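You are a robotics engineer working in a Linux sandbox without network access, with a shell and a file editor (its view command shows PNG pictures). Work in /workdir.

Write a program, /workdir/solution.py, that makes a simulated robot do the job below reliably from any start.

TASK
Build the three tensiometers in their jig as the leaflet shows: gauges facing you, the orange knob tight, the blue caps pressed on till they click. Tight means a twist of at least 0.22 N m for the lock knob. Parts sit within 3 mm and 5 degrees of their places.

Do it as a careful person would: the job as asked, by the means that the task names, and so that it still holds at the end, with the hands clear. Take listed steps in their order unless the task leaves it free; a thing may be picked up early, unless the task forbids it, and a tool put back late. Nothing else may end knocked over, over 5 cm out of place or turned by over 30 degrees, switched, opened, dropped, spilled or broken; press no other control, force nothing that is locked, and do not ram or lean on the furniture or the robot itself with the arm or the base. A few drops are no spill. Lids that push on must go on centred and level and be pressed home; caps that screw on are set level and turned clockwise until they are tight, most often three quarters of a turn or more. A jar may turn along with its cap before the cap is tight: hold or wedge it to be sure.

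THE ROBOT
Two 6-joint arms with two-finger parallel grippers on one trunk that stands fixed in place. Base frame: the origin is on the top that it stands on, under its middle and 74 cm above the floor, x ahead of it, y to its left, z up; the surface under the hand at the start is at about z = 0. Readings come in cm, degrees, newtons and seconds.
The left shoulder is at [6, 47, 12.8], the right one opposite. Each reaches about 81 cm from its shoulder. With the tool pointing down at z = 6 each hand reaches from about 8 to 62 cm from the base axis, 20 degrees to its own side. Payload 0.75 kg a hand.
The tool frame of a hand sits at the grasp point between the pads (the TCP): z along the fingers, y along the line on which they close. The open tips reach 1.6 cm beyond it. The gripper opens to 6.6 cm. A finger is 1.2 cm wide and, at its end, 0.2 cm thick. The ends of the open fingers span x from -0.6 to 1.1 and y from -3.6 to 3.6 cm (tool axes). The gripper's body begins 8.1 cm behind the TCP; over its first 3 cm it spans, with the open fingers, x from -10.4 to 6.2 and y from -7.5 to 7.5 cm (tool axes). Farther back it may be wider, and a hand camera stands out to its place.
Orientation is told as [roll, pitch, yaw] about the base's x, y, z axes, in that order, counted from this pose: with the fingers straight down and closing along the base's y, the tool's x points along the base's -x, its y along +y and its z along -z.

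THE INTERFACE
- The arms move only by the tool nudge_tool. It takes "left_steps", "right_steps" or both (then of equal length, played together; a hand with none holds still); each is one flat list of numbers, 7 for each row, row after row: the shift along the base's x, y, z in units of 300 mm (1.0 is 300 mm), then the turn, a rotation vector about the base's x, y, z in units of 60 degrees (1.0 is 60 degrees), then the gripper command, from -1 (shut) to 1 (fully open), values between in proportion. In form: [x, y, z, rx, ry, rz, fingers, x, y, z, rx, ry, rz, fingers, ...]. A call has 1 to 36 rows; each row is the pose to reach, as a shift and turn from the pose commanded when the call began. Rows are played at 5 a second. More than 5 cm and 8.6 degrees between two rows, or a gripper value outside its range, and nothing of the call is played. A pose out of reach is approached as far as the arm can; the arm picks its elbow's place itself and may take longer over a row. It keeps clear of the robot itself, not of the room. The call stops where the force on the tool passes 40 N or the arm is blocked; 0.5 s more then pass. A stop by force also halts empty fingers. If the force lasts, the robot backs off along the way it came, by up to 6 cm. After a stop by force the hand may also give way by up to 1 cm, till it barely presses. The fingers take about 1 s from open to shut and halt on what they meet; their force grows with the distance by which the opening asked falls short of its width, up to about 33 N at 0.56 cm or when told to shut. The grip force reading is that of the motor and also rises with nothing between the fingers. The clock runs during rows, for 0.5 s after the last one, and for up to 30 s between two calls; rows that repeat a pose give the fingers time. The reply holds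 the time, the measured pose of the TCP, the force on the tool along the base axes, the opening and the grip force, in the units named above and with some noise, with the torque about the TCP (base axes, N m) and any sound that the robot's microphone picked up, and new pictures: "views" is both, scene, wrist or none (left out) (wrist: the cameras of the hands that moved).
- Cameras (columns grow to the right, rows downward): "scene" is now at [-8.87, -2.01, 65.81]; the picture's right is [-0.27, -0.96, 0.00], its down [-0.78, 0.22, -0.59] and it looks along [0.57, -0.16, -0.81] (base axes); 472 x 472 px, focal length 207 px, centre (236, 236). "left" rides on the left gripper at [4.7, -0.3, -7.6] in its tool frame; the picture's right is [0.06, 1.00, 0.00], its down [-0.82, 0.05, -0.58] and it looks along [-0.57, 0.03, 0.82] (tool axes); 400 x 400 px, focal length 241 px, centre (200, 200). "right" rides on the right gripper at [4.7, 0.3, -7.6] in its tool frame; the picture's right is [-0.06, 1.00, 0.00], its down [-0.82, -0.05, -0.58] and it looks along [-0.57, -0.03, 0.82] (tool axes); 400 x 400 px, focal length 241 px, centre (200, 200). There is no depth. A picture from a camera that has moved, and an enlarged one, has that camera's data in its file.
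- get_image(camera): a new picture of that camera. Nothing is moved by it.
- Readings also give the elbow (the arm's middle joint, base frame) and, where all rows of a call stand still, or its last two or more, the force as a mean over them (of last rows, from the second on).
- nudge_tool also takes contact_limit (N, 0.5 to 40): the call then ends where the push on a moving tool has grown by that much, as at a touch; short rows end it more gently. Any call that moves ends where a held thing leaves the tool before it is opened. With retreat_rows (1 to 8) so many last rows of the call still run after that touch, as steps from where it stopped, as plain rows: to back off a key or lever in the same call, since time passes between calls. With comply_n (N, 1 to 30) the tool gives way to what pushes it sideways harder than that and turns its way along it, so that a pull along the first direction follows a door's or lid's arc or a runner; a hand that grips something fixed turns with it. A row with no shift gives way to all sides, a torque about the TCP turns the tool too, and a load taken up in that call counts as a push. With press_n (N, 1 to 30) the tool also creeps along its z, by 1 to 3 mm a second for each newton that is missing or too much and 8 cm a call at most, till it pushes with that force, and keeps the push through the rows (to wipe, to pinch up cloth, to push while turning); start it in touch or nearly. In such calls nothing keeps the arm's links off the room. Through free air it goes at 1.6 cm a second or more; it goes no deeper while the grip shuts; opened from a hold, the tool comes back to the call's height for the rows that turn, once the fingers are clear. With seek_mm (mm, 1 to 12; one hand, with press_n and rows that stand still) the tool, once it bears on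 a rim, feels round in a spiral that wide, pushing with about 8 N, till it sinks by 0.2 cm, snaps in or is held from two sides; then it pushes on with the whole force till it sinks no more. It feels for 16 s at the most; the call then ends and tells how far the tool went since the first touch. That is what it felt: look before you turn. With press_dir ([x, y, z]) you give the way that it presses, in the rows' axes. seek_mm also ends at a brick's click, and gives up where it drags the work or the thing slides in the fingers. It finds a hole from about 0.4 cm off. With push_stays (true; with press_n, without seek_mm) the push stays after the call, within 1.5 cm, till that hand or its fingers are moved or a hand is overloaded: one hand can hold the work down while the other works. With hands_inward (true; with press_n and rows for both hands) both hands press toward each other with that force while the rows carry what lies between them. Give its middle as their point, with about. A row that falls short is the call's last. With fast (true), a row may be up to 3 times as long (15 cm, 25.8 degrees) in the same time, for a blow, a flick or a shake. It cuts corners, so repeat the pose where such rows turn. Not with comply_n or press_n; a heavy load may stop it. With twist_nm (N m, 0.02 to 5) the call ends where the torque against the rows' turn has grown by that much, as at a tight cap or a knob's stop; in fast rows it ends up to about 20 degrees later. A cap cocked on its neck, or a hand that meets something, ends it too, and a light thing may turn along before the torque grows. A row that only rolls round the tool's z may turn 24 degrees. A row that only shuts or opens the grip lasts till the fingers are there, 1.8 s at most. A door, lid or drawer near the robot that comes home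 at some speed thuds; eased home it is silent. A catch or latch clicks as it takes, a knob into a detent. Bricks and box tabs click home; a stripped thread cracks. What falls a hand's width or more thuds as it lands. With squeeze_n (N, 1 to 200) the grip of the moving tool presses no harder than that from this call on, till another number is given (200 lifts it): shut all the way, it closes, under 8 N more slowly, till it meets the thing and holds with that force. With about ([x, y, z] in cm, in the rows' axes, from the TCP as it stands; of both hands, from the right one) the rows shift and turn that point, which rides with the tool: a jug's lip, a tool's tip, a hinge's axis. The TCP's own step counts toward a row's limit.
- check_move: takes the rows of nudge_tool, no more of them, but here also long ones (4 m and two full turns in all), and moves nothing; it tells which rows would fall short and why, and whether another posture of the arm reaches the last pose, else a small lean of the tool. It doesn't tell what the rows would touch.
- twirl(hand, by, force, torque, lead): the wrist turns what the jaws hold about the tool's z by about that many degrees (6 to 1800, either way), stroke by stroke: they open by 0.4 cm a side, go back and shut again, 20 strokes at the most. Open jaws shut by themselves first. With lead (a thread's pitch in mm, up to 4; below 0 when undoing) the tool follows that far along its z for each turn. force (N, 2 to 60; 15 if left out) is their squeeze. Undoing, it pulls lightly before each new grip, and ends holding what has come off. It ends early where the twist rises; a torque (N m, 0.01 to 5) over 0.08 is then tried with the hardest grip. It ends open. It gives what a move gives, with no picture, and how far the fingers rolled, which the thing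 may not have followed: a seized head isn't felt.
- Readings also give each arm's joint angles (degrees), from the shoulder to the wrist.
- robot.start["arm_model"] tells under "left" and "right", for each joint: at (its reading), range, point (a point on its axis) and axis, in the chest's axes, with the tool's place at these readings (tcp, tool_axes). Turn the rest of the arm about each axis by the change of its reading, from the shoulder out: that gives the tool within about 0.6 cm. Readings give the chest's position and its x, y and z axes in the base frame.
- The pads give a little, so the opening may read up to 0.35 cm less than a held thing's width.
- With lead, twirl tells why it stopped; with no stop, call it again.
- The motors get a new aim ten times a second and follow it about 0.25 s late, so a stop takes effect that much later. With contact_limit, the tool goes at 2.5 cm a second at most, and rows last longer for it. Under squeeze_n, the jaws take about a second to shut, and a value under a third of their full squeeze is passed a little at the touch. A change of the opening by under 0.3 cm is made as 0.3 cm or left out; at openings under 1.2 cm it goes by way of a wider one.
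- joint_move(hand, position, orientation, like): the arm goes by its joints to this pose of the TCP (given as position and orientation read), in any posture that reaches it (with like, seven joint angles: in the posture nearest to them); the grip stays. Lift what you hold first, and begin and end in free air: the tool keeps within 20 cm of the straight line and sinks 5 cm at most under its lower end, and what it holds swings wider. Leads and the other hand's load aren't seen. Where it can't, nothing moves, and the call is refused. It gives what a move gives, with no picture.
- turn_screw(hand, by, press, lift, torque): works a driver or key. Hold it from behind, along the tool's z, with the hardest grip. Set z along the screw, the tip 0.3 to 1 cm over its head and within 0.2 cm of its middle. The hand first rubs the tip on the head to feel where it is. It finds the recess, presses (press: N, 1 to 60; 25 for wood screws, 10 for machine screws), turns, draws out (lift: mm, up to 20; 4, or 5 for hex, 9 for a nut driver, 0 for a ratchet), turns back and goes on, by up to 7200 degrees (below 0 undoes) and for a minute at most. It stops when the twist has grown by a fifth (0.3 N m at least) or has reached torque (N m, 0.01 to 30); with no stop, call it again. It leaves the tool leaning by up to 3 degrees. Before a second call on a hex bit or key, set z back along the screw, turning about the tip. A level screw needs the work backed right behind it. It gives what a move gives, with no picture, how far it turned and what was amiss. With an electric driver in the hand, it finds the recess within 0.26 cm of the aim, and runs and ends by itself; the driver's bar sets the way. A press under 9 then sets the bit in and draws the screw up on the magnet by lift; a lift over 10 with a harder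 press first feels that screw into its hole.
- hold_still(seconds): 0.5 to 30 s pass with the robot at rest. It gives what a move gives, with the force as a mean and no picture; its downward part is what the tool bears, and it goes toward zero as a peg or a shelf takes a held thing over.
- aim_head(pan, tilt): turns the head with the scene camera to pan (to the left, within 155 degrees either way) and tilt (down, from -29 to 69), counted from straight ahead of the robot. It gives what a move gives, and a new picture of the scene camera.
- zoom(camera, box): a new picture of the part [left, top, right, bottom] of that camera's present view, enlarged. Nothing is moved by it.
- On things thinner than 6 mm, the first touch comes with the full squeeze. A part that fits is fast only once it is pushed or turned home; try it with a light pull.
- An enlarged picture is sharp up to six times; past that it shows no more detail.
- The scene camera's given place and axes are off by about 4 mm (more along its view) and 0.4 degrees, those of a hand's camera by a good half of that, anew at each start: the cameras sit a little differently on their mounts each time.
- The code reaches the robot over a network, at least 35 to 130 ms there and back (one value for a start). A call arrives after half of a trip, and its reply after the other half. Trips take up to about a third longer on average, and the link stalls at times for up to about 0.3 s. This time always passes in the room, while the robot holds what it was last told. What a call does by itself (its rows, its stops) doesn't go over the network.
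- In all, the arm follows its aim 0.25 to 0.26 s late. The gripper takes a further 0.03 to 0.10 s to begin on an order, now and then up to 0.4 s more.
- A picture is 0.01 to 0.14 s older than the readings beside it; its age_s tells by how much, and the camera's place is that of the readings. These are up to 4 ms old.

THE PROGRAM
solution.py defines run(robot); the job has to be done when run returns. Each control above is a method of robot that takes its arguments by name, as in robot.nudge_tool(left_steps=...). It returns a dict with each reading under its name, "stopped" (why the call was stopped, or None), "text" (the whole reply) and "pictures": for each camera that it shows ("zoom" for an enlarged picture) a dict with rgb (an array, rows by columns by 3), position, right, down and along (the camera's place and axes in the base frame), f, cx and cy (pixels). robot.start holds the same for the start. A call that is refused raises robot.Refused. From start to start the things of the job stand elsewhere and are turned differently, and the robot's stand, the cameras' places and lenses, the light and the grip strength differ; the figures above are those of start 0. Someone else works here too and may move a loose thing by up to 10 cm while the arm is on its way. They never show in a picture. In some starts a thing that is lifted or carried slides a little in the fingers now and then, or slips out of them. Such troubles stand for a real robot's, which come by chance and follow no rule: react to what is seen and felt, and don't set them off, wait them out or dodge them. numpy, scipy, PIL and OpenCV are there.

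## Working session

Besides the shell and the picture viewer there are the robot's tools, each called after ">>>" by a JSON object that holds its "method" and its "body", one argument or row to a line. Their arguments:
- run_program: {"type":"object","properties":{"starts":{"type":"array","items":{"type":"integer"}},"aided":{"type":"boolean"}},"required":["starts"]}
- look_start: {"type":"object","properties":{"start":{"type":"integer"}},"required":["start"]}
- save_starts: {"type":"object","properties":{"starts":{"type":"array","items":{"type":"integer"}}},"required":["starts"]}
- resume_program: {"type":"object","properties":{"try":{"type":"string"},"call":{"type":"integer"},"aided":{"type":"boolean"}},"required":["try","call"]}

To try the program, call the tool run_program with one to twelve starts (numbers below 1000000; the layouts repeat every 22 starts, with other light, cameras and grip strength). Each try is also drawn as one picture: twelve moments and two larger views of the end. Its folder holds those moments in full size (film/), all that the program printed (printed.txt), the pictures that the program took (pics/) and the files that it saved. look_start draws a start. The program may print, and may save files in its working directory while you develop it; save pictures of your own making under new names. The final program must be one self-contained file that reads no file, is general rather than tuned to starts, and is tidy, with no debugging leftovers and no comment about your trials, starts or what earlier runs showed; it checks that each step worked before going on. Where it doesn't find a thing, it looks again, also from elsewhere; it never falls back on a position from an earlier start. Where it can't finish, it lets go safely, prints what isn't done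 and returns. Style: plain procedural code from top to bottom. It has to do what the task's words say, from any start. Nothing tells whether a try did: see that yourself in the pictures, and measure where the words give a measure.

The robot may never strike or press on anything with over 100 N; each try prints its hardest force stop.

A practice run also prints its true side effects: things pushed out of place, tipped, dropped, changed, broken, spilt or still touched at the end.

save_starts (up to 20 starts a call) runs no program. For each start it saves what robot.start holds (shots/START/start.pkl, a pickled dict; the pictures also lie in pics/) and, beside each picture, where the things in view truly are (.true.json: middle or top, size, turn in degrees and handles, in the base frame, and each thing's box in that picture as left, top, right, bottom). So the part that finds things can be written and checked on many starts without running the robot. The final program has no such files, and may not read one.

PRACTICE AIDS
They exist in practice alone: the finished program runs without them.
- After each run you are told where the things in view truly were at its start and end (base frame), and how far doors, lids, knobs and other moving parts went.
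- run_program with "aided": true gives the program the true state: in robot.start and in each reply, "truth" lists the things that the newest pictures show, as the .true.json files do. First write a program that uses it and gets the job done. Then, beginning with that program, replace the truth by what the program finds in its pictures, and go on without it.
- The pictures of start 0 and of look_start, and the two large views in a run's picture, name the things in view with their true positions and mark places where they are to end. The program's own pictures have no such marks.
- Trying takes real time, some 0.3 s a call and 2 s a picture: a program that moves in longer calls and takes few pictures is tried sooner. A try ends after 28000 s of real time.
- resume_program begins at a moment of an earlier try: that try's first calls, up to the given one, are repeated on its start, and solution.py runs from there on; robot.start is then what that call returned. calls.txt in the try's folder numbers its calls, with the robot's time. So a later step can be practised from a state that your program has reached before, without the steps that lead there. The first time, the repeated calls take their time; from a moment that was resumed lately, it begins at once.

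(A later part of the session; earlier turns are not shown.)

```bash
cd /workdir && cat src/e_*.py src/f_*.py
```

```text
# ---------------------------------------------------------------- finding things

UPRIGHT = np.eye(4)
ON_PEG = spread(0.04, 0.01, 0.6, 0)
LOST = shift(z=-200)


def is_known(name):
    return pose(name)[2, 3] > -50


def learn_mat(view):
    """Notes the mat's colour as this camera shows it."""
    points = np.mgrid[8:46:1.5, -66:40:1.5, 0:1].reshape(3, -1).T
    points = points[in_sight(view, points)]
    pixels = project(view, apply(inv(pose(view['camera'])), points))
    belief['mat'][view['camera']] = np.median(sample(colour_features(view), pixels), 0)


def patches(view, colour, height):
    """The middles and areas of the patches of a colour, taken to lie at this height over the table."""
    mask = cv2.morphologyEx(colour_mask(view, colour).astype(np.uint8), cv2.MORPH_OPEN, np.ones((3, 3)))
    count, labels = cv2.connectedComponents(cv2.dilate(mask, np.ones((3, 3))))
    C = pose(view['camera'])
    rays = np.c_[(np.c_[columns, rows] - view['centre']) / view['f'], np.ones(len(rows))] @ C[:3, :3].T
    depths = (C[2, 3] - height) / (-rays[:, 2]).clip(0.05)
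    points, areas = C[:3, 3] + rays * depths[:, None], (depths / view['f']) ** 2 / (-rays[:, 2]).clip(0.05)
    near = (np.abs(points[:, 0] - 23) < 31) & (np.abs(points[:, 1] + 12) < 66)
    members = [near & (labels[rows, columns] == label) for label in range(1, count)]
    return [(np.average(points[member], 0, areas[member]), areas[member].sum()) for member in members if member.any()]


def mark_changes(view, first):
    """A copy of a view in which colours count only where it differs from an earlier one."""
    change = cv2.GaussianBlur(norm(np.log((view['smooth'] + 20) / (first['smooth'] + 20))), (0, 0), 1.5)
    return dict(view, maps={}, changed=change > 0.2)


def resting(name, rest, level):
    """A thing's pose when it lies in this way at this level."""
    return shift(z=level - apply(rest, skin(world[name]['shape'], 0.7))[:, 2].min()) @ rest


def guesses(view, name, rests, levels):
    """Poses in which a thing might lie under the patches of its colour."""
    solids = [solid for solid in world[name]['shape'] if solid['colour']]
    body = skin(solids, 0.7)
    sizes = np.sort(np.ptp(body, axis=0))
    for rest in (resting(name, rest, level) for rest in rests for level in levels):
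        middle = apply(rest, body.mean(0))
        yaws = [0] if is_round(name) and abs(rest[2, 2]) > 0.99 else range(-60, 91, 30) if name in ('jig', 'bar') else range(0, 360, 30)
        for centre, area in patches(view, solids[0]['colour'], middle[2]):
            if 0.2 * sizes[0] * sizes[1] + 0.1 * sizes[1] * sizes[2] < area < 3 * sizes[1] * sizes[2]:
                yield from (frame(Z * yaw * DEG, centre) @ shift(*-middle) @ rest for yaw in yaws)


def is_round(name):
    return all('radius' in solid and np.allclose(solid['base'], np.eye(4)) for solid in world[name]['shape'])


def find(name, views, rests=(), mirages=()):
    """Searches the views for a thing and enters it in the model. Without rests it stands flat on the table;
    with them it lies about in one of these ways, on the table or on something."""
    whole = skin(world[name]['shape'], 1.0)
    things = obstacles(HANDS[0], riders(name) + ['leaflet', *HANDS])
    across = 0.3 + 0.06 * np.ptp(whole, axis=0).max()
    deviations = spread(across + 0.2, across + 0.2, 9, 0.01 if is_round(name) else 10) if rests else spread(across, 0.15, 0.6, 12)
    best, best_score = LOST, 0
    for view in views:
        for T in guesses(view, name, rests or [UPRIGHT], (0, BOARD_TOP, POST_TOP + BAR_THICKNESS) if rests else [0]):
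            if clearance(apply(T, whole), things) > 1 or any(norm(apply(T, whole.mean(0)) - mirage) < 3 for mirage in mirages):
                continue
            world[name].update(parent=None, local=T)
            found = match(view, name, T, np.diag(deviations ** 2))
            if found is None or not agrees(found, 0.55 if view['camera'] == 'scene camera' else 0.35):
                continue
            T = world[name]['local'] = moved(T, found['step'])
            length = found['count'] * norm(T[:3, 3] - pose(view['camera'])[:3, 3]) / view['f']
            score = found['fit'] * found['colour'] * group_fit(view, name) * np.sqrt(length)
            if score > best_score and clearance(apply(T, whole), things, table=False) > -0.8:
                best, best_score, best_view = T, score, view
    put(name, None, best if rests or not best_score else frame(Z * yaw_of(best), best[:3, 3] * (1, 1, 0)), deviations * bool(rests))
    loosen_on_table(name, 4, 15)
    if best_score and track(best_view, name, np.diag(np.minimum(deviations, spread(0.2, 0.2, 1, 1)) ** 2)):
        return True
    forget(name)
    return False


def forget(name):
    if is_known(name):
        world[name]['last seen'] = pose(name)[:3, 3]
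    put(name, None, LOST, np.zeros(6))


def group_fit(view, name):
    """The share of the edges of a thing and its riders that the picture bears out."""
    pixels, normals, _ = edge_geometry(view, pose(name), *visible_edges(view, name, pose(name), group=True))
    return np.mean(nearest_edges(view, pixels, normals, 2)[1]) if len(pixels) else 0


def loosen_on_table(name, across, turn_deg):
    """Takes in that a thing may have slid and turned on the table."""
    loosen(name, spread(across, 0.01, 0.05, turn_deg), shift(*pose(name)[:3, 3]))


def list_things():
    """Enters all things in the model, as yet unfound; the parts ride on their boards."""
    for name, shape in (('jig', JIG), ('shaft board', SHAFT_BOARD), ('gauge board', GAUGE_BOARD), ('bar', BAR), ('knob', KNOB)):
        put(name, None, LOST, np.zeros(6), shape)
    for index, colour in enumerate(('green', 'red', 'yellow')):
        put(f'tip {index}', 'shaft board', shift(-4.2, 6.2 * (1 - index), BOARD_TOP), spread(0.08, 0.03, 2, 0), TIP)
        put(f'{colour} shaft', 'shaft board', shift(4.2, 6.2 * (1 - index), BOARD_TOP), ON_PEG, shaft_shape(colour))
        put(f'head {index}', 'gauge board', shift(1.2, 7 * (1 - index), BOARD_TOP), ON_PEG + spread(0, 0, 0, 12), HEAD)
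        put(f'cap {index}', None, LOST, np.zeros(6), CAP)


def mark_leaflet(view):
    """Enters the leaflet's stand as an obstacle that leans back from where its white foot begins."""
    points = np.mgrid[36:75:0.5, -90:50:1.0, 0:1].reshape(3, -1).T
    points = points[in_sight(view, points)]
    white = cv2.morphologyEx(colour_mask(view, 'paper').astype(np.uint8), cv2.MORPH_OPEN, np.ones((5, 5)))
    points = points[sample(white, project(view, apply(inv(pose(view['camera'])), points))) > 0]
    if len(points) > 100:
        foot = np.percentile(points[:, 0], 0.5)
        left = np.percentile(points[points[:, 0] < foot + 6, 1], 99) + 2
        corners = [(x, y, z) for y in (0, -48) for x, z in ((0, 0), (20, 0), (9, 28), (14, 28))]
        put('leaflet', None, shift(foot, left), np.zeros(6), [hull(corners)])


# ---------------------------------------------------------------- moving

SOFTNESS = np.array([0.155, 0.155, 0.15, 0.52, 0.4, 0.5]) * DEG   # a joint's give for each N m
FRICTION = np.array([0.26, 0.25, 0.36, 0.14, 0.12, 0.22]) * DEG   # a joint's lag without load
DRAG = np.array([0, 0.05, 0, 0.05, 0.05, 0]) * DEG                # its further lag for each N m
PAD = np.array([0.33, 0, 0.8])                                    # the middle of the pads in the tool's frame
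FINGER_SKIN, PALM_SKIN = skin(finger_shape(0, 1), 0.9), skin(PALM + HAND_CAMERA, 1.5)


def command_for(hand, joints, push=0):
    """The command that holds the joints so against weight and friction, and pushes down with this force."""
    arm, frames, weight = arms[hand], chain(hand, joints), weight_torques(hand, joints)
    force = -Z * push / 100
    pushing = np.r_[force, np.cross(apply(frames[6], PAD), force)] @ twists(frames)
    return joints + arm['trim'] + SOFTNESS * (pushing - weight) + arm['way'] * (FRICTION + DRAG * np.abs(weight))


def row_to(hand, command):
    step = difference(chain(hand, command)[6], chain(hand, arms[hand]['aim'])[6])
    return [*step[:3] / 30, *step[3:] / (60 * DEG), arms[hand]['grip']]


def send(hand, commands, **options):
    """Plays joint commands as rows, with more rows where two lie far apart. False if the arm did not follow."""
    arm, fine = arms[hand], []
    for before, after in zip([arm['aim']] + commands, commands):
        step = difference(chain(hand, after)[6], chain(hand, before)[6])
        fine += list(np.linspace(before, after, 2 + int(max(norm(step[:3]) / 4.5, norm(step[3:]) / (8 * DEG))))[1:])
    for first in range(0, len(fine), 36):
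        rows = [float(number) for command in fine[first:first + 36] for number in row_to(hand, command)]
        reply = note(link['robot'].nudge_tool(**{hand + '_steps': rows}, **options))
        arm['aim'] = fine[first:first + 36][-1]
        if reply['stopped'] or 'out of reach' in reply['text']:
            arm['way'] = np.zeros(6)
            arm['aim'] = command_for(hand, arm['joints'])
            return False
    return True


def follow(hand, path, push=None, **options):
    """Leads the joints along a path of readings. Without a push the way is taken to be free, and a miss is learnt from."""
    arm = arms[hand]
    anchor, commands = arm['joints'], []
    for joints in path:
        moving = np.abs(joints - anchor) > 0.05 * DEG
        arm['way'], anchor = np.where(moving, np.sign(joints - anchor), arm['way']), np.where(moving, joints, anchor)
        commands.append(command_for(hand, anchor, push or 0))
    followed = send(hand, commands, **options)
    if followed and push is None:
        arm['trim'] = arm['trim'] + 0.5 * (anchor - arm['joints']).clip(-DEG, DEG)
    return followed


def straight(hand, start, goal, pace):
    """The joint readings along a straight way of the tool, pace cm apart."""
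    step = difference(goal, start)
    count = 1 + int(max(norm(step[:3]) / pace, norm(step[3:]) / (5 * DEG)))
    return [joints_to_read(hand, displaced(start, step * (index + 1) / count)) for index in range(count)]


def swing(hand, start, goal):
    """The joint readings along a way that is straight in the joints."""
    fine = np.linspace(start, goal, 13)
    tools = [chain(hand, joints)[6] for joints in fine]
    steps = np.array([difference(b, a) for a, b in zip(tools, tools[1:])])
    rows = max(norm(steps[:, :3]).max() / 3.2, norm(steps[:, 3:]).max() / (6.5 * DEG), np.abs(fine[1] - start).max() / (9 * DEG))
    return list(np.linspace(start, goal, 2 + int(12 * rows))[1:])


def is_playable(hand, path):
    """Whether a path keeps within the joints' range, in small steps."""
    steps = np.diff([arms[hand]['joints']] + path, axis=0)
    return (np.array(path) > JOINT_LOW - DEG).all() and (np.array(path) < JOINT_HIGH + DEG).all() and np.abs(steps).max() < 25 * DEG


def move(hand, goal, pace=0.7, push=None, **options):
    path = straight(hand, pose(hand), goal, pace)
    return is_playable(hand, path) and follow(hand, path + path[-1:], push, **options)


def settle(hand, goal, point, tolerance):
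    """Moves till a point of the tool's frame is this near to where the goal puts it, seen from above."""
    for _ in range(8):
        if not move(hand, goal):
            return False
        miss = apply(pose(hand), point) - apply(goal, point)
        if norm(miss[:2]) < tolerance and abs(miss[2]) < 0.15:
            return True
    return norm(miss) < 0.35


def set_fingers(hand, opening):
    arms[hand]['grip'] = float(np.clip(opening / 3.3 - 1, -1, 1))
    send(hand, [arms[hand]['aim']] * 2)


def load_of(hand):
    return next((name for name, node in world.items() if node['parent'] == hand and node['shape']), None)


def other(hand):
    return HANDS[1 - HANDS.index(hand)]


def guards():
    """The room round the robot's own body that the arms refuse to enter, in the form of obstacles."""
    return [(MAST_GUARD, np.eye(4), 50)] + [(FOOT_GUARD, shift(*-arm['shoulder']), 20) for arm in arms.values()]


def obstacles(hand, but=()):
    """The shapes of all that this hand should keep off, each with the way into its frame and its reach."""
    found = [(node['shape'], inv(pose(name))) for name, node in world.items()
             if node['shape'] and name not in but and name not in riders(hand) and is_known(name)]
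    found += [(arm_shape(other(hand), arms[other(hand)]['joints']), np.eye(4))] * (other(hand) not in but)
    return [(shape, back, reach_of(shape)) for shape, back in found]


def reach_of(shape):
    """How far a shape reaches from its origin."""
    return max(norm(solid['corners']).max() if 'planes' in solid else
               norm(solid['base'][:3, 3]) + np.hypot(solid['radius'], np.abs(solid['span']).max()) for solid in shape)


def hand_points(opening):
    """Points on the outside of a hand with this opening, in the tool's frame."""
    finger = FINGER_SKIN + Y * opening / 2
    return np.vstack([finger, finger * (1, -1, 1), PALM_SKIN])


def clearance(points, things, table=True):
    """How far the points keep from the table and the things."""
    least = points[:, 2].min() if table else 3.0
    for shape, back, reach in things:
        own = apply(back, points)
        near = norm(own) < reach + 3
        if near.any():
            least = min(least, distance_to(shape, own[near]).min())
    return least


def strain(joints):
    """A cost that grows near the joints' limits, a stretched elbow and a straight wrist."""
    if (joints < JOINT_LOW).any() or (joints > JOINT_HIGH).any() or joints[2] < 22 * DEG:
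        return np.inf
    margins = np.minimum(joints - JOINT_LOW, JOINT_HIGH - joints)
    lacks = np.r_[55 * DEG - joints[2], 35 * DEG - joints[4], joints[4] - 112 * DEG,
                  15 * DEG - margins[[1, 3, 5]], 15 * DEG - 8 * margins[0]].clip(0)
    return ((lacks / (12 * DEG)) ** 2).sum() + 0.15 * joints[3] ** 2 + 0.05 * joints[5] ** 2


def is_allowed(hand, T):
    """Asks the robot whether it can come down to a pose, and a little nearer still, if that lies close to its body."""
    if clearance(apply(T, hand_points(6.6)), guards(), table=False) > 2.5:
        return True
    body = min((np.zeros(3), arms[hand]['shoulder']), key=lambda point: norm(point - T[:3, 3]))
    inward = (body - T[:3, 3]) * (1, 1, 0)
    poses = raised(hand, T, 22), shift(z=3) @ T, shift(*0.3 * inward / norm(inward)) @ T
    rows = [float(number) for pose_ in poses for number in row_to(hand, command_for(hand, joints_to_read(hand, pose_)))]
    return 'short' not in link['robot'].check_move(**{hand + '_steps': rows})['text']


def raised(hand, T, height):
    """The tool's pose lifted to a height, drawn in and unbent as far as the arm needs for that."""
    if T[2, 3] >= height:
        return T
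    T = shift(z=height - T[2, 3]) @ T
    inward = (arms[hand]['shoulder'] - chain(hand, joints_for(hand, T))[4][:3, 3]) * (1, 1, 0)
    for _ in range(20):
        if joints_to_read(hand, T)[2] < 25 * DEG:
            T = shift(*inward / norm(inward)) @ T
    return tool_at(hand, joints_to_read(hand, T).clip(JOINT_LOW, JOINT_HIGH))


def travel(hand, goal):
    """Takes the hand to a pose by the lowest way that is clear."""
    start, things, load = pose(hand), obstacles(hand), load_of(hand)
    own = points = hand_points(arms[hand]['opening'])
    if load:
        points = np.vstack([own, apply(world[load]['local'], skin(world[load]['shape'], 1.2))])

    def room_at(T):
        return min(clearance(apply(T, points), things), clearance(apply(T, own), guards(), table=False) + 0.5)

    best, best_lack = None, np.inf
    for height in (0, 12, 16, 20, 24, 28, 32, 37):
        up, over = raised(hand, start, height), raised(hand, goal, height)
        legs = (straight(hand, start, up, 2.0), swing(hand, joints_to_read(hand, up), joints_to_read(hand, over)),
                straight(hand, over, goal, 1.8))
        if is_playable(hand, sum(legs, [])):
            wanted = (min(room_at(start), 0.6), 2.3, min(room_at(goal), 0.6))
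            lack = max(room - min(room_at(tool_at(hand, joints)) for joints in leg) for room, leg in zip(wanted, legs))
            if lack < best_lack - 0.1:
                best, best_lack = sum(legs, []), lack
            if lack < 0.3:
                break
    return best_lack < 1.2 and follow(hand, best + best[-1:] * 2)


def park(hand):
    """Takes the hand up and aside, out of the pictures and out of the other arm's way."""
    goal = shift(*arms[hand]['shoulder'] * (1, 1, 0)) @ shift(23, 0, 29) @ pointing(0, 10 * DEG)
    return norm(difference(goal, pose(hand))[:3]) < 5 or travel(hand, goal)
```

```bash
cd /workdir && cat src/g_*.py
```

```text
# ---------------------------------------------------------------- the parts and how to hold them

def grips(width, centres, headings, leans, best_lean, short=0.0, dislike=0.0):
    """Poses of the tool in a part's frame, with the pads at these centres or short of them.
    Each has a cost for being far from the best lean and from the first centre."""
    return [dict(pose=shift(*centre) @ pointing(heading * DEG, lean * DEG) @ shift(*-PAD - Z * short), width=width,
                 cost=dislike + abs(lean - best_lean) / 40 + norm(np.subtract(centre, centres[0])) / 6)
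            for centre in centres for heading in headings for lean in leans]


def round_grips(width, heights, leans, best_lean, middle):
    """Grips on a round part: for it standing, for it lying, and for only shifting it."""
    centres = np.outer(heights, Z)
    return (grips(width, centres, [0], leans, best_lean) + grips(width, centres, [0], (45, 57, 68, -45, -57), 57, 0.3, 3)
            + grips(width, [Z * middle], [0], (90, 70, 110, -90, -70, -110, 130, -130), 90, 0.4, MAKESHIFT))


MAKESHIFT = 30   # a grip of this cost or more only serves to lay a part down anew
ALL_ROUND = [frame(Z * angle * DEG) for angle in range(0, 360, 15)]
LYING = [frame(Y * np.pi / 2), frame(Y * np.pi / 2) @ frame(Z * np.pi)]
UPSIDE_DOWN = frame(Y * np.pi)

# entry: how high over its seat a part first meets what takes it; lift: how far up it is free of its holder;
# push: the force that seats it; stands: how high over its seat it stays till it is turned home;
# turns: the turns that leave it looking the same; rests: how it can be laid down; falls: how else it may land.
DEFAULTS = dict(lift=3.0, stands=0.0, turns=ALL_ROUND, skews=[0], spins=[0], rests=LYING, falls=[UPRIGHT])
KINDS = {
    'tip': dict(DEFAULTS, entry=3.0, push=7, grips=round_grips(2.2, [4.4], (15, 30, 45, 57), 45, 3.2)),
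    **{colour: dict(DEFAULTS, entry=1.5, push=8, grips=round_grips(2.2, heights, (15, 30, 45, 57, 68), 35, length / 2),
                    turns=ALL_ROUND + [shift(z=length) @ UPSIDE_DOWN @ turn for turn in ALL_ROUND[::12]])
       for (colour, length), heights in zip(SHAFT_LENGTH.items(), ((4.5, 6.3), (4.5, 6.3, 8.3), (4.5, 6.3, 8.3, 10.3)))},
    'bar': dict(DEFAULTS, entry=7.6, lift=2.0, push=8, turns=ALL_ROUND[::12], skews=(0, -4, 4, -8, 8), rests=[UPRIGHT], falls=[],
                grips=grips(4.0, [(0, 0, 1.25)], [90], (-18, -9, 0, 9, 18), 0)
                + grips(4.0, [(0, y, 1.25) for y in (-3.5, 3.5)], [90], (-18, 0, 18), 0, dislike=5)
                + grips(4.0, [(0, y, 1.25) for y in (7, -7, 11, -11)], [90], (-18, 0, 18), 0, dislike=MAKESHIFT)),
    'knob': dict(DEFAULTS, entry=1.35, lift=2.0, push=3, stands=0.5, skews=(0, -6, 6), rests=[UPRIGHT] + LYING,
                 falls=[UPSIDE_DOWN, frame(Y * 50 * DEG)],
                 grips=round_grips(2.9, [1.6], range(-30, 46, 15), 15, 1.4) + grips(2.9, [Z * 1.3], [0], [-22], 15, 0.4, 2)),
    'head': dict(DEFAULTS, entry=1.6, push=5, turns=[UPRIGHT], spins=(0, -30, 30, -60, 60, -90, 90),
                 rests=[frame(X * np.pi / 2), frame(-X * np.pi / 2), frame(-Y * np.pi / 2)], falls=[UPRIGHT, frame(Y * np.pi / 2)],
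                 grips=[grip for grip in grips(3.0, [Z * 3.5], (0, -15, 15, 180, 165, 195, 150, 210), range(-60, 61, 15), 15)
                        if distance_to(HEAD[2:], apply(grip['pose'], hand_points(2.85))).min() > 0.45]
                 + grips(5.0, [(-1, 0, 3.0)], (90, -90), (45, 57, 68, -45, -57), 50, dislike=4)
                 + grips(5.0, [(-1, 0, 2.7)], (90, -90), (90, 70, 110, -90, -70, -110), 90, dislike=MAKESHIFT)
                 + grips(3.0, [Z * 2.7], [180], (90, 110, -90), 90, dislike=MAKESHIFT)),
    'cap': dict(DEFAULTS, entry=0.95, lift=2.0, push=22, skews=(0, -6, 6), rests=[UPRIGHT] + LYING, falls=[UPSIDE_DOWN],
                grips=round_grips(2.4, [1.35], range(-30, 46, 15), 25, 0.9) + grips(2.4, [Z], [0], [-22], 25, 0.4, 2)),
}


def kind_of(name):
    return next(KINDS[word] for word in name.split() if word in KINDS)


def opening_for(width):
    return min(6.6, width + 1.8)


def list_seats():
    """Each part, in the leaflet's order, with the thing that takes it and its place on that thing."""
    seats = {f'tip {index}': ('jig', (0, y, PLATE_TOP)) for index, y in enumerate(STATIONS.values())}
    seats.update({f'{colour} shaft': (f'tip {index}', (0, 0, 5.0)) for index, colour in enumerate(STATIONS)})
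    seats.update(bar=('jig', (0, 0, POST_TOP)), knob=('jig', (0, -POST_Y, POST_TOP + BAR_THICKNESS)))
    seats.update({f'head {index}': (f'{colour} shaft', (0, 0, SHAFT_LENGTH[colour] - 1.6)) for index, colour in enumerate(STATIONS)})
    seats.update({f'cap {index}': (f'head {index}', (0, 0, 4.5)) for index in range(3)})
    return seats


SEATS = list_seats()


def seat_of(name):
    base, at = SEATS[name]
    return frame(Z * yaw_of(pose('jig')), apply(pose(base), at))


def height_of(name):
    return pose(name)[2, 3] - seat_of(name)[2, 3]


def is_seated(name):
    miss = pose(name)[:3, 3] - seat_of(name)[:3, 3]
    return norm(miss[:2]) < 0.35 and -0.3 < miss[2] < kind_of(name)['stands'] + 0.25 and tilt_of(pose(name)) < 7 * DEG


# ---------------------------------------------------------------- planning

def pose_cost(hand, T, width, rise, things):
    """What speaks against working at this pose of the tool and coming to it from above."""
    if T[2, 2] > -0.3:
        return np.inf
    low, high = joints_to_read(hand, T), joints_to_read(hand, shift(z=rise) @ T)
    cost = strain(low) + strain(high) / 2
    if cost > 30 or np.abs(high - low).max() > 70 * DEG:
        return np.inf
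    points = apply(T, hand_points(opening_for(width)))
    for height in (0, rise / 2, rise):
        room = clearance(points + Z * height, things)
        if room < 0.1:
            return np.inf
        cost += (max(0, 1.8 - room) / 1.1) ** 2
    return cost


def hover_height(name, T):
    """How far above T the tool is clear of a part's top."""
    return max(3.0, extent(name)[:, 2].max() + 2.5 - T[2, 3])


def skewed(T, angle_deg):
    """A grip leant to one finger's side; the part will line up with the pads as they shut."""
    pads = apply(T, PAD)
    return shift(*pads + Z * abs(angle_deg) / 28) @ frame(np.cross(Z, T[:3, 1]) * angle_deg * DEG) @ shift(*-pads) @ T


def best_take(hand, name, grip, most, jitter):
    """The cost and the pose, in the part's frame, of the best way round to take it with a grip; None over the most."""
    kind, place, things, options = kind_of(name), pose(name), obstacles(hand, [other(hand)]) + guards(), []
    top = extent(name)[:, 2].max()
    for turn in kind['turns']:
        for skew in kind['skews'] if tilt_of(place) < 20 * DEG else [0]:
            T = place @ turn @ skewed(grip['pose'], skew)
            cost = pose_cost(hand, T, grip['width'], max(3.0, top + 2.5 - T[2, 3]), things)
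            options.append((cost + abs(skew) / 3 + jitter * link['random'].random(), T))
    for cost, T in sorted(options, key=lambda option: option[0]):
        if cost < most and is_allowed(hand, T):
            return cost, inv(place) @ T


def plan_grip(name, jitter=0.0):
    """Chooses the hand, how it takes a part, how it holds it and how far turned it sets it. Jitter varies the choice."""
    kind, seat, best, best_cost = kind_of(name), seat_of(name), None, MAKESHIFT
    for hand in HANDS:
        things = obstacles(hand, [other(hand), name])
        for grip in sorted(kind['grips'], key=lambda grip: grip['cost']):
            if grip['cost'] >= best_cost:
                break
            options = [(pose_cost(hand, seat @ frame(Z * spin * DEG) @ turn @ grip['pose'], grip['width'], kind['entry'] + 1.5, things)
                        + np.sqrt(abs(spin)) / 2 + jitter * link['random'].random(), turn @ grip['pose'], spin * DEG)
                       for turn in kind['turns'] for spin in ([0] if is_seated(name) else kind['spins'])]
            cost, hold, spin = min(options, key=lambda option: option[0])
            cost += grip['cost'] + 0.4 * (hand != link['worker'])
            taken = cost < best_cost and best_take(hand, name, grip, best_cost - cost, jitter)
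            if taken:
                best, best_cost = dict(name=name, hand=hand, take=taken[1], hold=hold, spin=spin, width=grip['width']), cost + taken[0]
    return best


def free_places(hand, name, hold, width):
    """Poses in which a part that is held so can be laid on the table, the best first."""
    whole, things, options = skin(world[name]['shape'], 1.0), obstacles(hand, [other(hand), name]) + guards(), []
    for rest in kind_of(name)['rests']:
        rest = resting(name, rest, 0)
        if (rest @ hold)[2, 2] > -0.5 or abs((rest @ hold)[2, 1]) > 0.2:
            continue
        for x, y, yaw in np.mgrid[13:44:5, -52:37:8, 0:360:30].reshape(3, -1).T:
            place = frame(Z * yaw * DEG, (x, y, 0)) @ shift(*apply(rest, whole.mean(0)) * (-1, -1, 0)) @ rest
            cost = pose_cost(hand, place @ hold, width, 4, things)
            room = cost < 10 and clearance(apply(place, whole), things, table=False)
            if room > 1.5:
                options.append((cost + 3 - room + norm(place[:2, 3] - pose(name)[:2, 3]) / 20 + tilt_of(rest)
                                + abs(y - seat_of(name)[1, 3]) / 30, place))
    return [place for _, place in sorted(options, key=lambda option: option[0])]


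def good_place(name, places):
    """One of these places from where a part can be taken straight to its seat."""
    node, before = world[name], dict(world[name])
    for index in (0, 1, 2, 4, 7, 12, 20, 35, 60, 100):
        if index < len(places):
            node.update(parent=None, local=places[index])
            plan = plan_grip(name)
            node.update(before)
            if plan:
                return places[index]


def plan_relay(name, jitter):
    """Chooses how to take a part that can't go straight to its seat, and a better place for it."""
    options = [(taken[0] + grip['cost'] % MAKESHIFT, taken[1], hand, grip) for hand in HANDS for grip in kind_of(name)['grips']
               if (taken := best_take(hand, name, grip, MAKESHIFT, jitter))]
    for _, take, hand, grip in sorted(options, key=lambda option: option[0])[:12]:
        place = good_place(name, free_places(hand, name, grip['pose'], grip['width']))
        if place is not None:
            return dict(name=name, hand=hand, take=take, hold=grip['pose'], place=place, width=grip['width'])


def plan_for(name, jitter):
    """Plans the next move of a part. Where a spare one like it is easier to get, that takes over its name."""
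    for spare in [name] + [spare for spare in SEATS if world[spare]['shape'] is world[name]['shape'] and spare > name]:
        world[name], world[spare] = world[spare], world[name]
        plan = is_known(name) and plan_grip(name, jitter)
        if plan:
            return plan
        world[name], world[spare] = world[spare], world[name]
    return is_known(name) and plan_relay(name, jitter)
```

```bash
cd /workdir && cat src/h_*.py
```

```text
# ---------------------------------------------------------------- looking

FIXTURES = ('jig', 'shaft board', 'gauge board')


def parts():
    return [name for name in FIXTURES + tuple(SEATS) if is_known(name)]


def extent(name, margin=0.0):
    """Points that enclose a thing, with a margin."""
    points = skin(world[name]['shape'], 3)
    return apply(pose(name), block(points.min(0) - margin, points.max(0) + margin)['corners'])


def around(point, size):
    return block(np.subtract(point, size), np.add(point, size))['corners']


def look(camera, names, points=None):
    """Takes a picture and tracks these things in it."""
    view = snap(camera, box_round(camera, points))
    return {name: track(view, name) for name in names}


def survey():
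    """Parks the arms and takes enlarged pictures of the whole mat from the head."""
    for hand in HANDS:
        park(hand)
    return [snap('scene', box) for box in link['boxes']]


def take_vantage(hand, target, distance, heading_deg):
    """Brings a hand's camera to look at a point, about this far off and about from this side."""
    things, points = obstacles(hand), hand_points(arms[hand]['opening'])
    toward = target - arms[hand]['shoulder']
    options = []
    for turn, lean, farther in np.mgrid[-90:91:15, 0:46:15, 0:13:4].reshape(3, -1).T:
        R = pointing(np.arctan2(toward[1], toward[0]) + (heading_deg + turn) * DEG, lean * DEG)
        T = shift(*target - apply(R @ arms[hand]['mount'], np.array([0, -0.3, 0.95]) * (distance + farther))) @ R
        options.append((strain(joints_to_read(hand, T)) + abs(turn) / 30 + abs(lean - 15) / 40 + farther / 4, T))
    for cost, T in sorted(options, key=lambda option: option[0])[:60]:
        eye = (T @ arms[hand]['mount'])[:3, 3]
        if cost < 20 and clearance(apply(T, points), things + guards()) > 2.9 and clearance(np.linspace(eye, target, 12)[:8], things) > 1:
            return travel(hand, T)
    return False


def search_by_hand(name):
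    """Pictures of the table from the hands' cameras, one after the other, the nearest to a thing's seat first."""
    spots = [(hand, np.array([x, y * np.sign(arms[hand]['shoulder'][1]), 0]))
             for hand in HANDS for x, y in ((44, 8), (44, 36), (40, 62), (20, 62), (15, 24), (20, 0))]
    last = world[name].get('last seen', np.zeros(3))
    for hand, target in sorted(spots, key=lambda spot: norm(spot[1] - last)):
        park(other(hand))
        if take_vantage(hand, target, 30, 0):
            yield snap(hand)


def find_again(name, views):
    """Finds a thing that has gone from its place. A part may have tumbled, and is looked at from near."""
    if name not in SEATS:
        return find(name, views)
    rests = kind_of(name)['rests'][::-1] + kind_of(name)['falls']
    rests = [rest for rest in rests if rest is not LYING[1]]
    mirages = []
    while len(mirages) < 3 and find(name, views, rests, mirages):
        centre = extent(name).mean(0)
        hand = min(HANDS, key=lambda hand: norm(centre - arms[hand]['shoulder']))
        park(other(hand))
        if not take_vantage(hand, centre, 30 if name == 'bar' else 19, 0):
            return True
        if find(name, [snap(hand, box_round(hand, extent(name, 3)))], rests):
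            return True
        mirages.append(centre)
    return False


def turns_up_nearby(name, views):
    """Whether a part that left the hand shows where it was taken from, or on its way into its seat."""
    heights = np.linspace(0, kind_of(name)['entry'], 2 + int(kind_of(name)['entry']))
    places = [('jig', inv(pose('jig')) @ seat_of(name) @ shift(z=height)) for height in heights]
    for parent, local in places * (norm((world[name]['last seen'] - seat_of(name)[:3, 3])[:2]) < 3) + world[name]['home']:
        put(name, parent, local, spread(0.15, 0.4, 4, 10 * (len(kind_of(name)['turns']) < 3)))
        view = max(views, key=lambda view: len(visible_edges(view, name, pose(name))[0]))
        if track(view, name, least=0.6):
            return True
    forget(name)
    return False


def locate(name):
    """Looks over the table again, and finds anew a part and whatever loose thing is no longer where it was."""
    views = survey()
    things = [thing for thing in FIXTURES[1:] + tuple(SEATS) if thing == name or world[thing]['parent'] is None]
    for thing in things:
        seen = [track(view, thing) for view in views] if is_known(thing) else []
        if False in seen and True not in seen:
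            forget(thing)
    changes = [mark_changes(view, first) for view, first in zip(views, link['first survey'])]
    for thing in things:
        if not is_known(thing) and not ('home' in world[thing] and turns_up_nearby(thing, views)):
            find_again(thing, changes)
    return is_known(name) or any(find_again(name, [view]) for view in search_by_hand(name))


def get_bearings():
    """Finds every thing and learns how the arms and the cameras truly sit. False if there is no jig to be seen."""
    picture = note(link['robot'].aim_head(pan=-20, tilt=57))['pictures']['scene']
    put('scene camera', None, camera_reading(picture), spread(0.3, 0.55, 0.4, 0.4))
    link['boxes'] = [box_round('scene', block((3, y - 21, 0), (47, y + 21, 8))['corners']) for y in (17, -17, -50)]
    views = link['first survey'] = survey()
    whole = snap('scene')
    learn_mat(whole)
    list_things()
    for name in FIXTURES + ('bar', 'knob', 'cap 0', 'cap 1', 'cap 2'):
        find(name, views)
    for view in views:
        for name in parts():
            track(view, name)
    mark_leaflet(whole)
    for hand in HANDS:
        for opening in (6.6, 2.0):
            set_fingers(hand, opening)
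            view = snap(hand)
            track(view, hand)
        learn_mat(view)
    for name in FIXTURES:
        if not is_known(name) and not any(find(name, [view]) for view in search_by_hand(name)):
            return False
    for hand in HANDS[::-1]:
        park(other(hand))
        for heading in (-60, 0, 60):
            if take_vantage(hand, apply(pose('jig'), (0, 0, 4)), 26, heading):
                look(hand, parts())
    return True


# ---------------------------------------------------------------- taking and setting a part

def root_of(name):
    return name if world[name]['parent'] is None else root_of(world[name]['parent'])


def holds(hand, width):
    return abs(arms[hand]['opening'] - width + 0.15) < 0.4


def loosen_in_hand(hand, name, slide, swivel_deg):
    """Takes in that a part may have slid along the pads and swivelled between them."""
    loosen(name, np.array([slide, 0.02, slide, 0.3 * DEG, swivel_deg * DEG, 0.3 * DEG]), pose(hand) @ shift(*PAD))


def take(plan):
    """Looks at a part from above and from near, and grips it. False if it is not in the hand then."""
    hand, name, root = plan['hand'], plan['name'], root_of(plan['name'])
    link['worker'] = hand
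    park(other(hand))
    set_fingers(hand, opening_for(plan['width']))
    if not travel(hand, shift(z=hover_height(name, pose(name) @ plan['take'])) @ pose(name) @ plan['take']):
        return False
    if root != 'jig':
        loosen_on_table(root, 0.3, 2)
    seen = look(hand, riders(root), extent(root, 2))
    if not seen[name] or not move(hand, shift(z=1.5) @ pose(name) @ plan['take'], 1.2):
        return False
    if not look(hand, [root] + [name] * (name != root), extent(name, 2))[name]:
        return False
    if not settle(hand, pose(name) @ plan['take'], PAD, 0.1):
        return False
    set_fingers(hand, 0)
    if not holds(hand, plan['width']):
        set_fingers(hand, opening_for(plan['width']))
        return False
    world[name]['home'] = [(world[name]['parent'], world[name]['local'])]
    put(name, hand, inv(plan['hold']), np.zeros(6))
    loosen(name, spread(0.14, 0.12, 2.5, 2.5), pose(hand) @ shift(*PAD))
    return True


def lift(plan, height):
    """Raises a held part. False if it has left the fingers."""
    move(plan['hand'], shift(z=height) @ pose(plan['hand']), 0.5, push=0)
    return holds(plan['hand'], plan['width'])


def lead_of(name, height):
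    """The point of a part that has to be right at this height over its seat, and where it has to be.
    On the bar it is the hole for the next shaft or stud."""
    if name == 'bar':
        pins = [(y, apply(pose(colour + ' shaft'), Z * SHAFT_LENGTH[colour])) for colour, y in reversed(STATIONS.items())]
        for y, top in pins + [(y, apply(pose('jig'), (0, y, top))) for y, top in STUDS]:
            if top[2] < seat_of(name)[2, 3] + height + 0.7:
                return Y * y, top
    return np.zeros(3), seat_of(name)[:3, 3]


def tool_for(plan, height):
    """The tool's pose that holds a part at this height over its seat."""
    goal = seat_of(plan['name']) @ frame(Z * plan['spin'], Z * height)
    point, target = lead_of(plan['name'], height)
    return shift(*(target - apply(goal, point))[:2].clip(-0.5, 0.5) + plan['aside']) @ goal @ inv(world[plan['name']]['local'])


def line_up(plan, entry):
    """Looks at a held part and at its seat, and brings it just over the height at which it enters."""
    hand, name = plan['hand'], plan['name']
    bases = [rider for rider in riders('jig')[1:] if rider == SEATS[name][0] or name == 'bar' and 'shaft' in rider]
    for base in bases:
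        loosen(base, spread(0.08, 0.03, 1, 1))
    names = ['jig'] + bases + [name]
    loosen_in_hand(hand, name, 0.2, 4)
    both = np.vstack([extent(name, 1), around(apply(seat_of(name), Z * entry), 2.5)])
    seen = [look(hand, names, both)[name], look('scene', names, np.vstack([both, around(seat_of(name)[:3, 3], 5)]))[name]]
    if not any(seen) or not move(hand, tool_for(plan, entry + 0.9)):
        return False
    loosen_in_hand(hand, name, 0.05, 1)
    look(hand, names, None if name == 'bar' else around(apply(seat_of(name), Z * (entry + 1.2)), 2.8))
    return settle(hand, tool_for(plan, entry + 0.3), apply(world[name]['local'], lead_of(name, entry + 0.3)[0]), 0.06)


def lower(plan):
    """Lowers a held part step by step, pushing harder where it is held up. Gives the height at which it stays."""
    hand, name, kind = plan['hand'], plan['name'], kind_of(plan['name'])
    push, floor = 0, -0.15 if 'cap' in name else 0.06
    for _ in range(45):
        height = height_of(name)
        step = 0.35 if kind['entry'] - height < 0.5 or name == 'bar' else 0.6
        if not move(hand, tool_for(plan, max(height - step, floor - 0.2)), 0.15, push) or not holds(hand, plan['width']):
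            break
        if height_of(name) < floor or 'cap' in name and link['snapped']:
            break
        if height_of(name) < height - 0.12:
            push = max(0, push - 2) if push < 10 else push
        elif push >= kind['push']:
            break
        else:
            push = min(kind['push'], push + 2.5 + push / 3)
    height = height_of(name)
    follow(hand, [arms[hand]['joints']] * 3, push=0)
    return height


def even_out(hand, name):
    """Sets a seated shaft upright over its socket, and the bar to the back of its play, against the gauges' droop."""
    if 'shaft' in name:
        miss = apply(pose('jig'), Y * STATIONS[name.split()[0]]) - pose(name)[:3, 3]
        if norm(miss[:2]) > 0.1:
            move(hand, shift(*miss[:2].clip(-0.3, 0.3)) @ pose(hand), push=0)
    if name == 'bar':
        move(hand, shift(0.25) @ pose(hand), push=0)
        for colour, y in STATIONS.items():
            put(colour + ' shaft', 'jig', shift(0, y, PLATE_TOP + 5), spread(0.08, 0.04, 0.7, 0))


def let_go(plan, parent):
    """Opens the fingers and rises clear of a part."""
    hand, name = plan['hand'], plan['name']
    attach(name, parent)
    loosen(name, spread(0.1, 0.3, 2, 2))
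    set_fingers(hand, opening_for(plan['width']))
    move(hand, shift(z=min(4.0, hover_height(name, pose(hand)))) @ pose(hand), 1.0)


def check(hand, name):
    """Looks at a part that was let go, from the hand and from the head. True if it shows in its seat."""
    seen = [look(hand, ['jig', name], extent(name, 2))[name], look('scene', ['jig', name], extent(name, 5))[name]]
    return any(seen) and is_seated(name)


FEELERS = 0.15 * np.array([(0, 0), (0, 0), (0, 0), (1, 0), (-1, 0), (0, 1), (0, -1), (0, 0)])


def insert(plan):
    """Brings a held part to its seat and lets it go there; where it is held up, it is lined up again, then tried a
    little aside. False if it is lost or does not go in."""
    hand, name, kind = plan['hand'], plan['name'], kind_of(plan['name'])
    entry, plan['aside'] = kind['entry'], np.zeros(2)
    if not travel(hand, tool_for(plan, entry + 2.7)):
        return False
    for plan['aside'] in FEELERS:
        if not holds(hand, plan['width']):
            return False
        if not line_up(plan, entry):
            loosen_in_hand(hand, name, 0.4, 8)
            continue
        height = lower(plan)
        if height < kind['stands'] + 0.3 and holds(hand, plan['width']):
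            even_out(hand, name)
            let_go(plan, 'jig')
            return True
        entry = min(kind['entry'], height + 0.4) if name == 'bar' else entry
        lift(plan, entry + 1.2 - height)
    return False


def lay_down(plan):
    """Lays a held part on a free place of the table."""
    hand, name = plan['hand'], plan['name']
    if 'place' not in plan:
        places = free_places(hand, name, plan['hold'], plan['width'])
        best = good_place(name, places)
        plan['place'] = best if best is not None else places[0] if places else None
    if plan['place'] is None or not travel(hand, shift(z=3) @ plan['place'] @ plan['hold']) or not holds(hand, plan['width']):
        return
    loosen_in_hand(hand, name, 0.3, 6)
    look(hand, [name], extent(name, 1))
    move(hand, shift(z=0.1) @ plan['place'] @ inv(world[name]['local']), 0.4, push=0)
    let_go(plan, None)
    look(hand, [name], extent(name, 3))


def fit(name):
    """Takes a part to its seat, and begins anew where something goes wrong."""
    link['snapped'] = False
    for attempt in range(8):
        if (attempt or not is_known(name)) and not locate(name) and attempt > 1:
            return False
        if is_seated(name):
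            return True
        plan = plan_for(name, min(attempt, 3))
        if not plan or not take(plan):
            continue
        hand = plan['hand']
        if lift(plan, kind_of(name)['lift'] + 0.5) and 'place' not in plan and insert(plan) and check(hand, name):
            return True
        if load_of(hand) and holds(hand, plan['width']):
            lay_down(plan)
        if load_of(hand) and arms[hand]['opening'] > 0.5:
            return False
        if load_of(hand):
            forget(name)
    return False


# ---------------------------------------------------------------- the knob, the gauges and the caps

def tighten():
    """Turns the knob in quarter turns that keep the fingers off the green shaft, till two grips in a row meet the full twist."""
    def grip(heading_deg):
        return shift(z=height_of('knob') + 2.3) @ seat_of('knob') @ pointing(heading_deg * DEG, 0)

    _, hand, heading = min((sum(strain(joints_to_read(hand, grip(heading - back))) for back in (0, 45, 90)), hand, heading)
                           for hand in HANDS for heading in (135, -45))
    park(other(hand))
    set_fingers(hand, 3.9)
    if not travel(hand, shift(z=2.5) @ grip(heading)):
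        return False
    held_up = tight = False
    for stroke in range(36):
        if stroke % 4 == 0 or held_up:
            put('knob', 'jig', shift(0, -POST_Y, (inv(pose('jig')) @ pose('knob'))[2, 3]), spread(0.02, 0.12, 0.5, 5))
            look(hand, ['jig', 'bar', 'knob'], extent('knob', 2))
        if not settle(hand, grip(heading), Z, 0.1):
            break
        set_fingers(hand, 0)
        if not holds(hand, 2.9):
            break
        start = arms[hand]['joints']
        angles = np.arange(1, 31) * (1.5 if held_up else 3) * DEG
        follow(hand, [start + np.eye(6)[5] * angle for angle in angles], push=2, twist_nm=0.32 if held_up else 0.3)
        twisted = 'torque' in (link['reply']['stopped'] or '')
        tight, held_up = held_up and twisted and height_of('knob') < 0.15, twisted
        set_fingers(hand, 3.9)
        if tight:
            break
    set_fingers(hand, 3.9)
    move(hand, shift(z=3) @ pose(hand), 1.0)
    loosen('knob', spread(0.02, 0.12, 0.5, 5))
    return check(hand, 'knob') and tight and height_of('knob') < 0.15


def turn_of(name):
    return yaw_of(inv(seat_of(name)) @ pose(name))


def straighten(name):
    """Turns a seated gauge till it faces the front."""
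    for attempt in range(3):
        plan = abs(turn_of(name)) > 1.8 * DEG and plan_grip(name, attempt)
        if not plan:
            break
        hand = plan['hand']
        if take(plan):
            look(hand, [name], extent(name, 1))
            move(hand, pose(name) @ frame(-Z * turn_of(name)) @ inv(world[name]['local']), push=0)
            let_go(plan, 'jig')
        check(hand, name)
    return is_seated(name) and abs(turn_of(name)) < 4 * DEG


def press_home(name):
    """Presses a cap with the shut fingertips till it snaps, unless it has done so already."""
    hand = link['worker']
    if link['snapped']:
        return True
    tips = shift(-0.35, 0, -1.7)
    options = [shift(*apply(pose(name), Z * 1.8)) @ pointing(heading * DEG, lean * DEG) @ tips for heading in range(0, 360, 30) for lean in (0, 10, 20)]
    goal = min(options, key=lambda T: strain(joints_to_read(hand, shift(z=2) @ T)) + 3 * tilt_of(T @ pointing(0, 0)))
    set_fingers(hand, 0.8)
    if travel(hand, shift(z=1.5) @ goal) and settle(hand, shift(z=0.4) @ goal, Z * 1.7, 0.1):
        for push in (0, 8, 15, 21, 26, 31):
            if link['snapped'] or not move(hand, shift(z=-0.3) @ goal, 0.15, push):
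                break
        move(hand, shift(z=3) @ goal, 0.5, push=0)
    set_fingers(hand, 4.2)
    loosen(name, spread(0.1, 0.15, 2, 2))
    return check(hand, name) and link['snapped']


def finish(name):
    """Does what a part needs once it is in its seat."""
    return tighten() if name == 'knob' else straighten(name) if 'head' in name else 'cap' not in name or press_home(name)


def build():
    """Goes through the leaflet. Gives what is left undone."""
    names = list(SEATS)
    if not get_bearings():
        return names
    for index, name in enumerate(names):
        if not any(fit(name) and finish(name) for _ in range(2)):
            return names[index:]
    for hand in HANDS:
        park(hand)
    for name in names[8:]:
        loosen(name, spread(0.05, 0.03, 1, 2))
    look('scene', ['jig'] + names[3:], extent('jig', 9))
    return [name for name in names[8:11] if not straighten(name)]


def run(robot):
    begin(robot)
    undone = build()
    for hand in HANDS:
        park(hand)
    print('Not done: ' + ', '.join(undone) if undone else 'The three tensiometers are built.')
```

```bash
cd /workdir && cat tmp/harness.py; echo ------; cat tmp/moved.py; echo -----; cat tmp/why.py; echo; cat lg.sh; cat ov.py; ls runs | tail -30
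```

```text
import sys,pickle,time; sys.path.insert(0,'/workdir')
import dbg, core as c
from core import *
LAY=pickle.load(open('/workdir/tmp/layouts.pkl','rb'))
def oracle(hand,T): return clearance(apply(T,hand_points(5.5)),guards(),table=False)>0.6
c.is_allowed=oracle
def setup(s):
    st=pickle.load(open(f'/workdir/shots/{s}/start.pkl','rb')); begin(dbg.Fake(st)); list_things(); L=LAY[s]; Z6=np.zeros(6)
    by=lambda k:[t for t in L['things'] if k in t['name']]
    put('jig',None,shift(round(L['jig'][0,3]/5)*5+.5,L['jig'][1,3]),Z6)
    put('leaflet',None,shift(pose('jig')[0,3]+(15 if s in (4,8) else 17),pose('jig')[1,3]-8),Z6,L['leaflet'][1])
    tips=by('porous'); yaw=(tips[0]['yaw']+180)*DEG; mid=np.mean([t['centre'] for t in tips],0)*(1,1,0)
    put('shaft board',None,frame(Z*yaw,mid)@shift(4.2),Z6)
    for t in by('tensiometer shaft'):
        n={7.5:'red',9.5:'yellow',11.5:'green'}[t['size'][2]]+' shaft'; world[n]['local']=inv(pose('shaft board'))@shift(*t['centre'][:2],BOARD_TOP)
    hs=sorted(by('gauge head'),key=lambda t:-t['centre'][1]); gb=by('gauge board')
    yaw=(gb[0]['yaw']+90)*DEG if gb else (hs[0]['yaw']+76)*DEG
    put('gauge board',None,frame(Z*yaw,np.array((gb[0] if gb else hs[1])['centre'])*(1,1,0)),Z6)
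    for i,t in enumerate(hs): world[f'head {i}']['local']=world[f'head {i}']['local']@frame(Z*((t['yaw']+90)*DEG-yaw))
    b=by('steady')[0]; put('bar',None,frame(Z*(b['yaw']+90)*DEG,np.array(b['centre'])*(1,1,0)),Z6)
    put('knob',None,shift(*by('knob')[0]['centre'][:2]),Z6)
    for i,t in enumerate(by('filler')): put(f'cap {i}',None,shift(*t['centre'][:2]),Z6)
    for h in HANDS:
        arms[h]['joints']=joints_for(h,shift(*arms[h]['shoulder']*(1,1,0))@shift(23,0,29)@pointing(0,10*DEG))
g=lambda T:'%.0f/%.0f'%(np.arctan2(-T[1,0],-T[0,0])*57.3,np.arcsin(np.clip(-T[2,0],-1,1))*57.3)
def cost(name,plan):
    hand,a,b=plan; pts=hand_points(opening_for(name)); T=pose(name)@a
    return pose_cost(hand,T,hover_height(name,T),pts,obstacles(hand,[other(hand)])+guards()),pose_cost(hand,seat_of(name)@b,kind_of(name)['entry']+1.5,pts,obstacles(hand,[other(hand),name]))
if __name__=='__main__':
  for s in [int(a) for a in sys.argv[1:]]:
    setup(s); t0=time.time(); line=[]
    for name in SEATS:
        plan=plan_for(name)
        if plan is None: line.append(name+' NONE')
        else:
            link['worker']=plan[0]; a,b=cost(name,plan)
            if a+b>4: line.append('%s %s %s>%s h%.0f (%.0f,%.0f)'%(name,plan[0][0],g(pose(name)@plan[1]),g(seat_of(name)@plan[2]),plan[1][2,3],a,b))
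        put(name,'jig',inv(pose('jig'))@seat_of(name),np.zeros(6))
    print(s,'%.0fs'%(time.time()-t0),' | '.join(line),flush=True)
------
import sys; sys.path.insert(0,'/workdir/tmp')
from harness import *
rng=np.random.default_rng(int(sys.argv[1])); bad=collections=None; tot={}
for s in range(int(sys.argv[1])%2,22,2):
    setup(s)
    for name in SEATS:
        if name in ('bar','knob','cap 0'):
            T0=pose(name); k=0
            while k<(5 if name=='bar' else 3):
                a=rng.uniform(0,2*np.pi); T=shift(*rng.uniform(5,10)*np.array([np.cos(a),np.sin(a)]))@T0@frame(Z*rng.uniform(-25,25)*DEG)
                P=apply(T,skin(world[name]['shape'],1.0))
                if P[:,0].min()<-3 or P[:,1].min()<-72 or clearance(P,obstacles('left',[name,'right']),False)<1.0: continue
                k+=1; world[name]['local']=T
                plan=plan_grip(name); t=tot.setdefault(name,[0,0]); t[0]+=1
                if not plan: t[1]+=1; print(s,name,T[:2,3],'yaw %.0f'%(yaw_of(T)/DEG),'jig',pose('jig')[:2,3],flush=True)
        put(name,'jig',inv(pose('jig'))@seat_of(name),np.zeros(6))
print(tot)
-----
import sys; sys.path.insert(0,'/workdir/tmp')
from harness import *
s=int(sys.argv[1]); name=sys.argv[2]
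setup(s)
for n in SEATS:
    if n==name: break
    put(n,'jig',inv(pose('jig'))@seat_of(n),np.zeros(6))
print('place',pose(name)[:3,3],'yaw %.0f'%(yaw_of(pose(name))/DEG),'seat',seat_of(name)[:3,3],'leaflet',pose('leaflet')[:3,3] if 'leaflet' in world else None)
kind=kind_of(name); pts=hand_points(opening_for(name))
def why(hand,T,rise,but):
    low,high=joints_to_read(hand,T),joints_to_read(hand,shift(z=rise)@T)
    if strain(low)+strain(high)/2>30: return 'J'+str((low/DEG).round().astype(int))
    worst=min((min(clearance(apply(T,pts)+Z*h,[(node['shape'],inv(pose(n)),100)],False) for h in (0,rise/2,rise)),n) for n,node in world.items() if node['shape'] and n not in but and n not in HANDS)
    gd=clearance(apply(T,pts),guards(),False)
    return '%.1f %s g%.1f tbl%.1f s%.1f'%(*worst,gd,apply(T,pts)[:,2].min(),strain(low))
for hand in HANDS:
    if norm(pose(name)[:3,3]-arms[hand]['shoulder'])>62: continue
    for grip,_ in kind['grips']:
        for t in range(kind['turns']):
            T=pose(name)@frame(Z*2*np.pi*t/kind['turns'])@grip
            a=why(hand,T,hover_height(name,T),[])
            if kind['turns']==1: print(hand,g(T),a,'|',g(seat_of(name)@grip),why(hand,seat_of(name)@grip,kind['entry']+1.5,[name]))
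            elif a[0]!='J': print(hand,g(T),a)

#!/bin/bash
# lg.sh run from to [width]
awk -v a=$2 -v b=$3 '$1>=a && $1<=b' /workdir/runs/$1/log.txt | cut -c1-${4:-190}
import sys,glob,cv2,numpy as np
from PIL import Image
d=sys.argv[1]; cols=int(sys.argv[2]); size=int(sys.argv[3]); ims=[]
for n in sys.argv[4:]:
    for f in sorted(glob.glob(f'/workdir/runs/{d}/ov_{int(n):04d}_*.jpg')):
        im=cv2.resize(cv2.imread(f),(size,size),interpolation=cv2.INTER_AREA); cv2.putText(im,f.split('ov_')[1][:-4],(4,16),0,.5,(0,255,255),1); ims.append(im)
while len(ims)%cols: ims.append(0*ims[0])
cv2.imwrite('/workdir/tmp/a.png',np.vstack([np.hstack(ims[i:i+cols]) for i in range(0,len(ims),cols)]))
020_start1
020_start2
020_start3
020_start4
020_start5
020_start6
020_start7
020_start8
021_start8
022_start9
023_start9
024_start10
024_start11
024_start12
024_start13
024_start15
024_start18
024_start21
024_start9
025_start22
026_start23
026_start24
026_start26
026_start27
026_start30
026_start36
026_start38
026_start39
026_start41
026_start42
```

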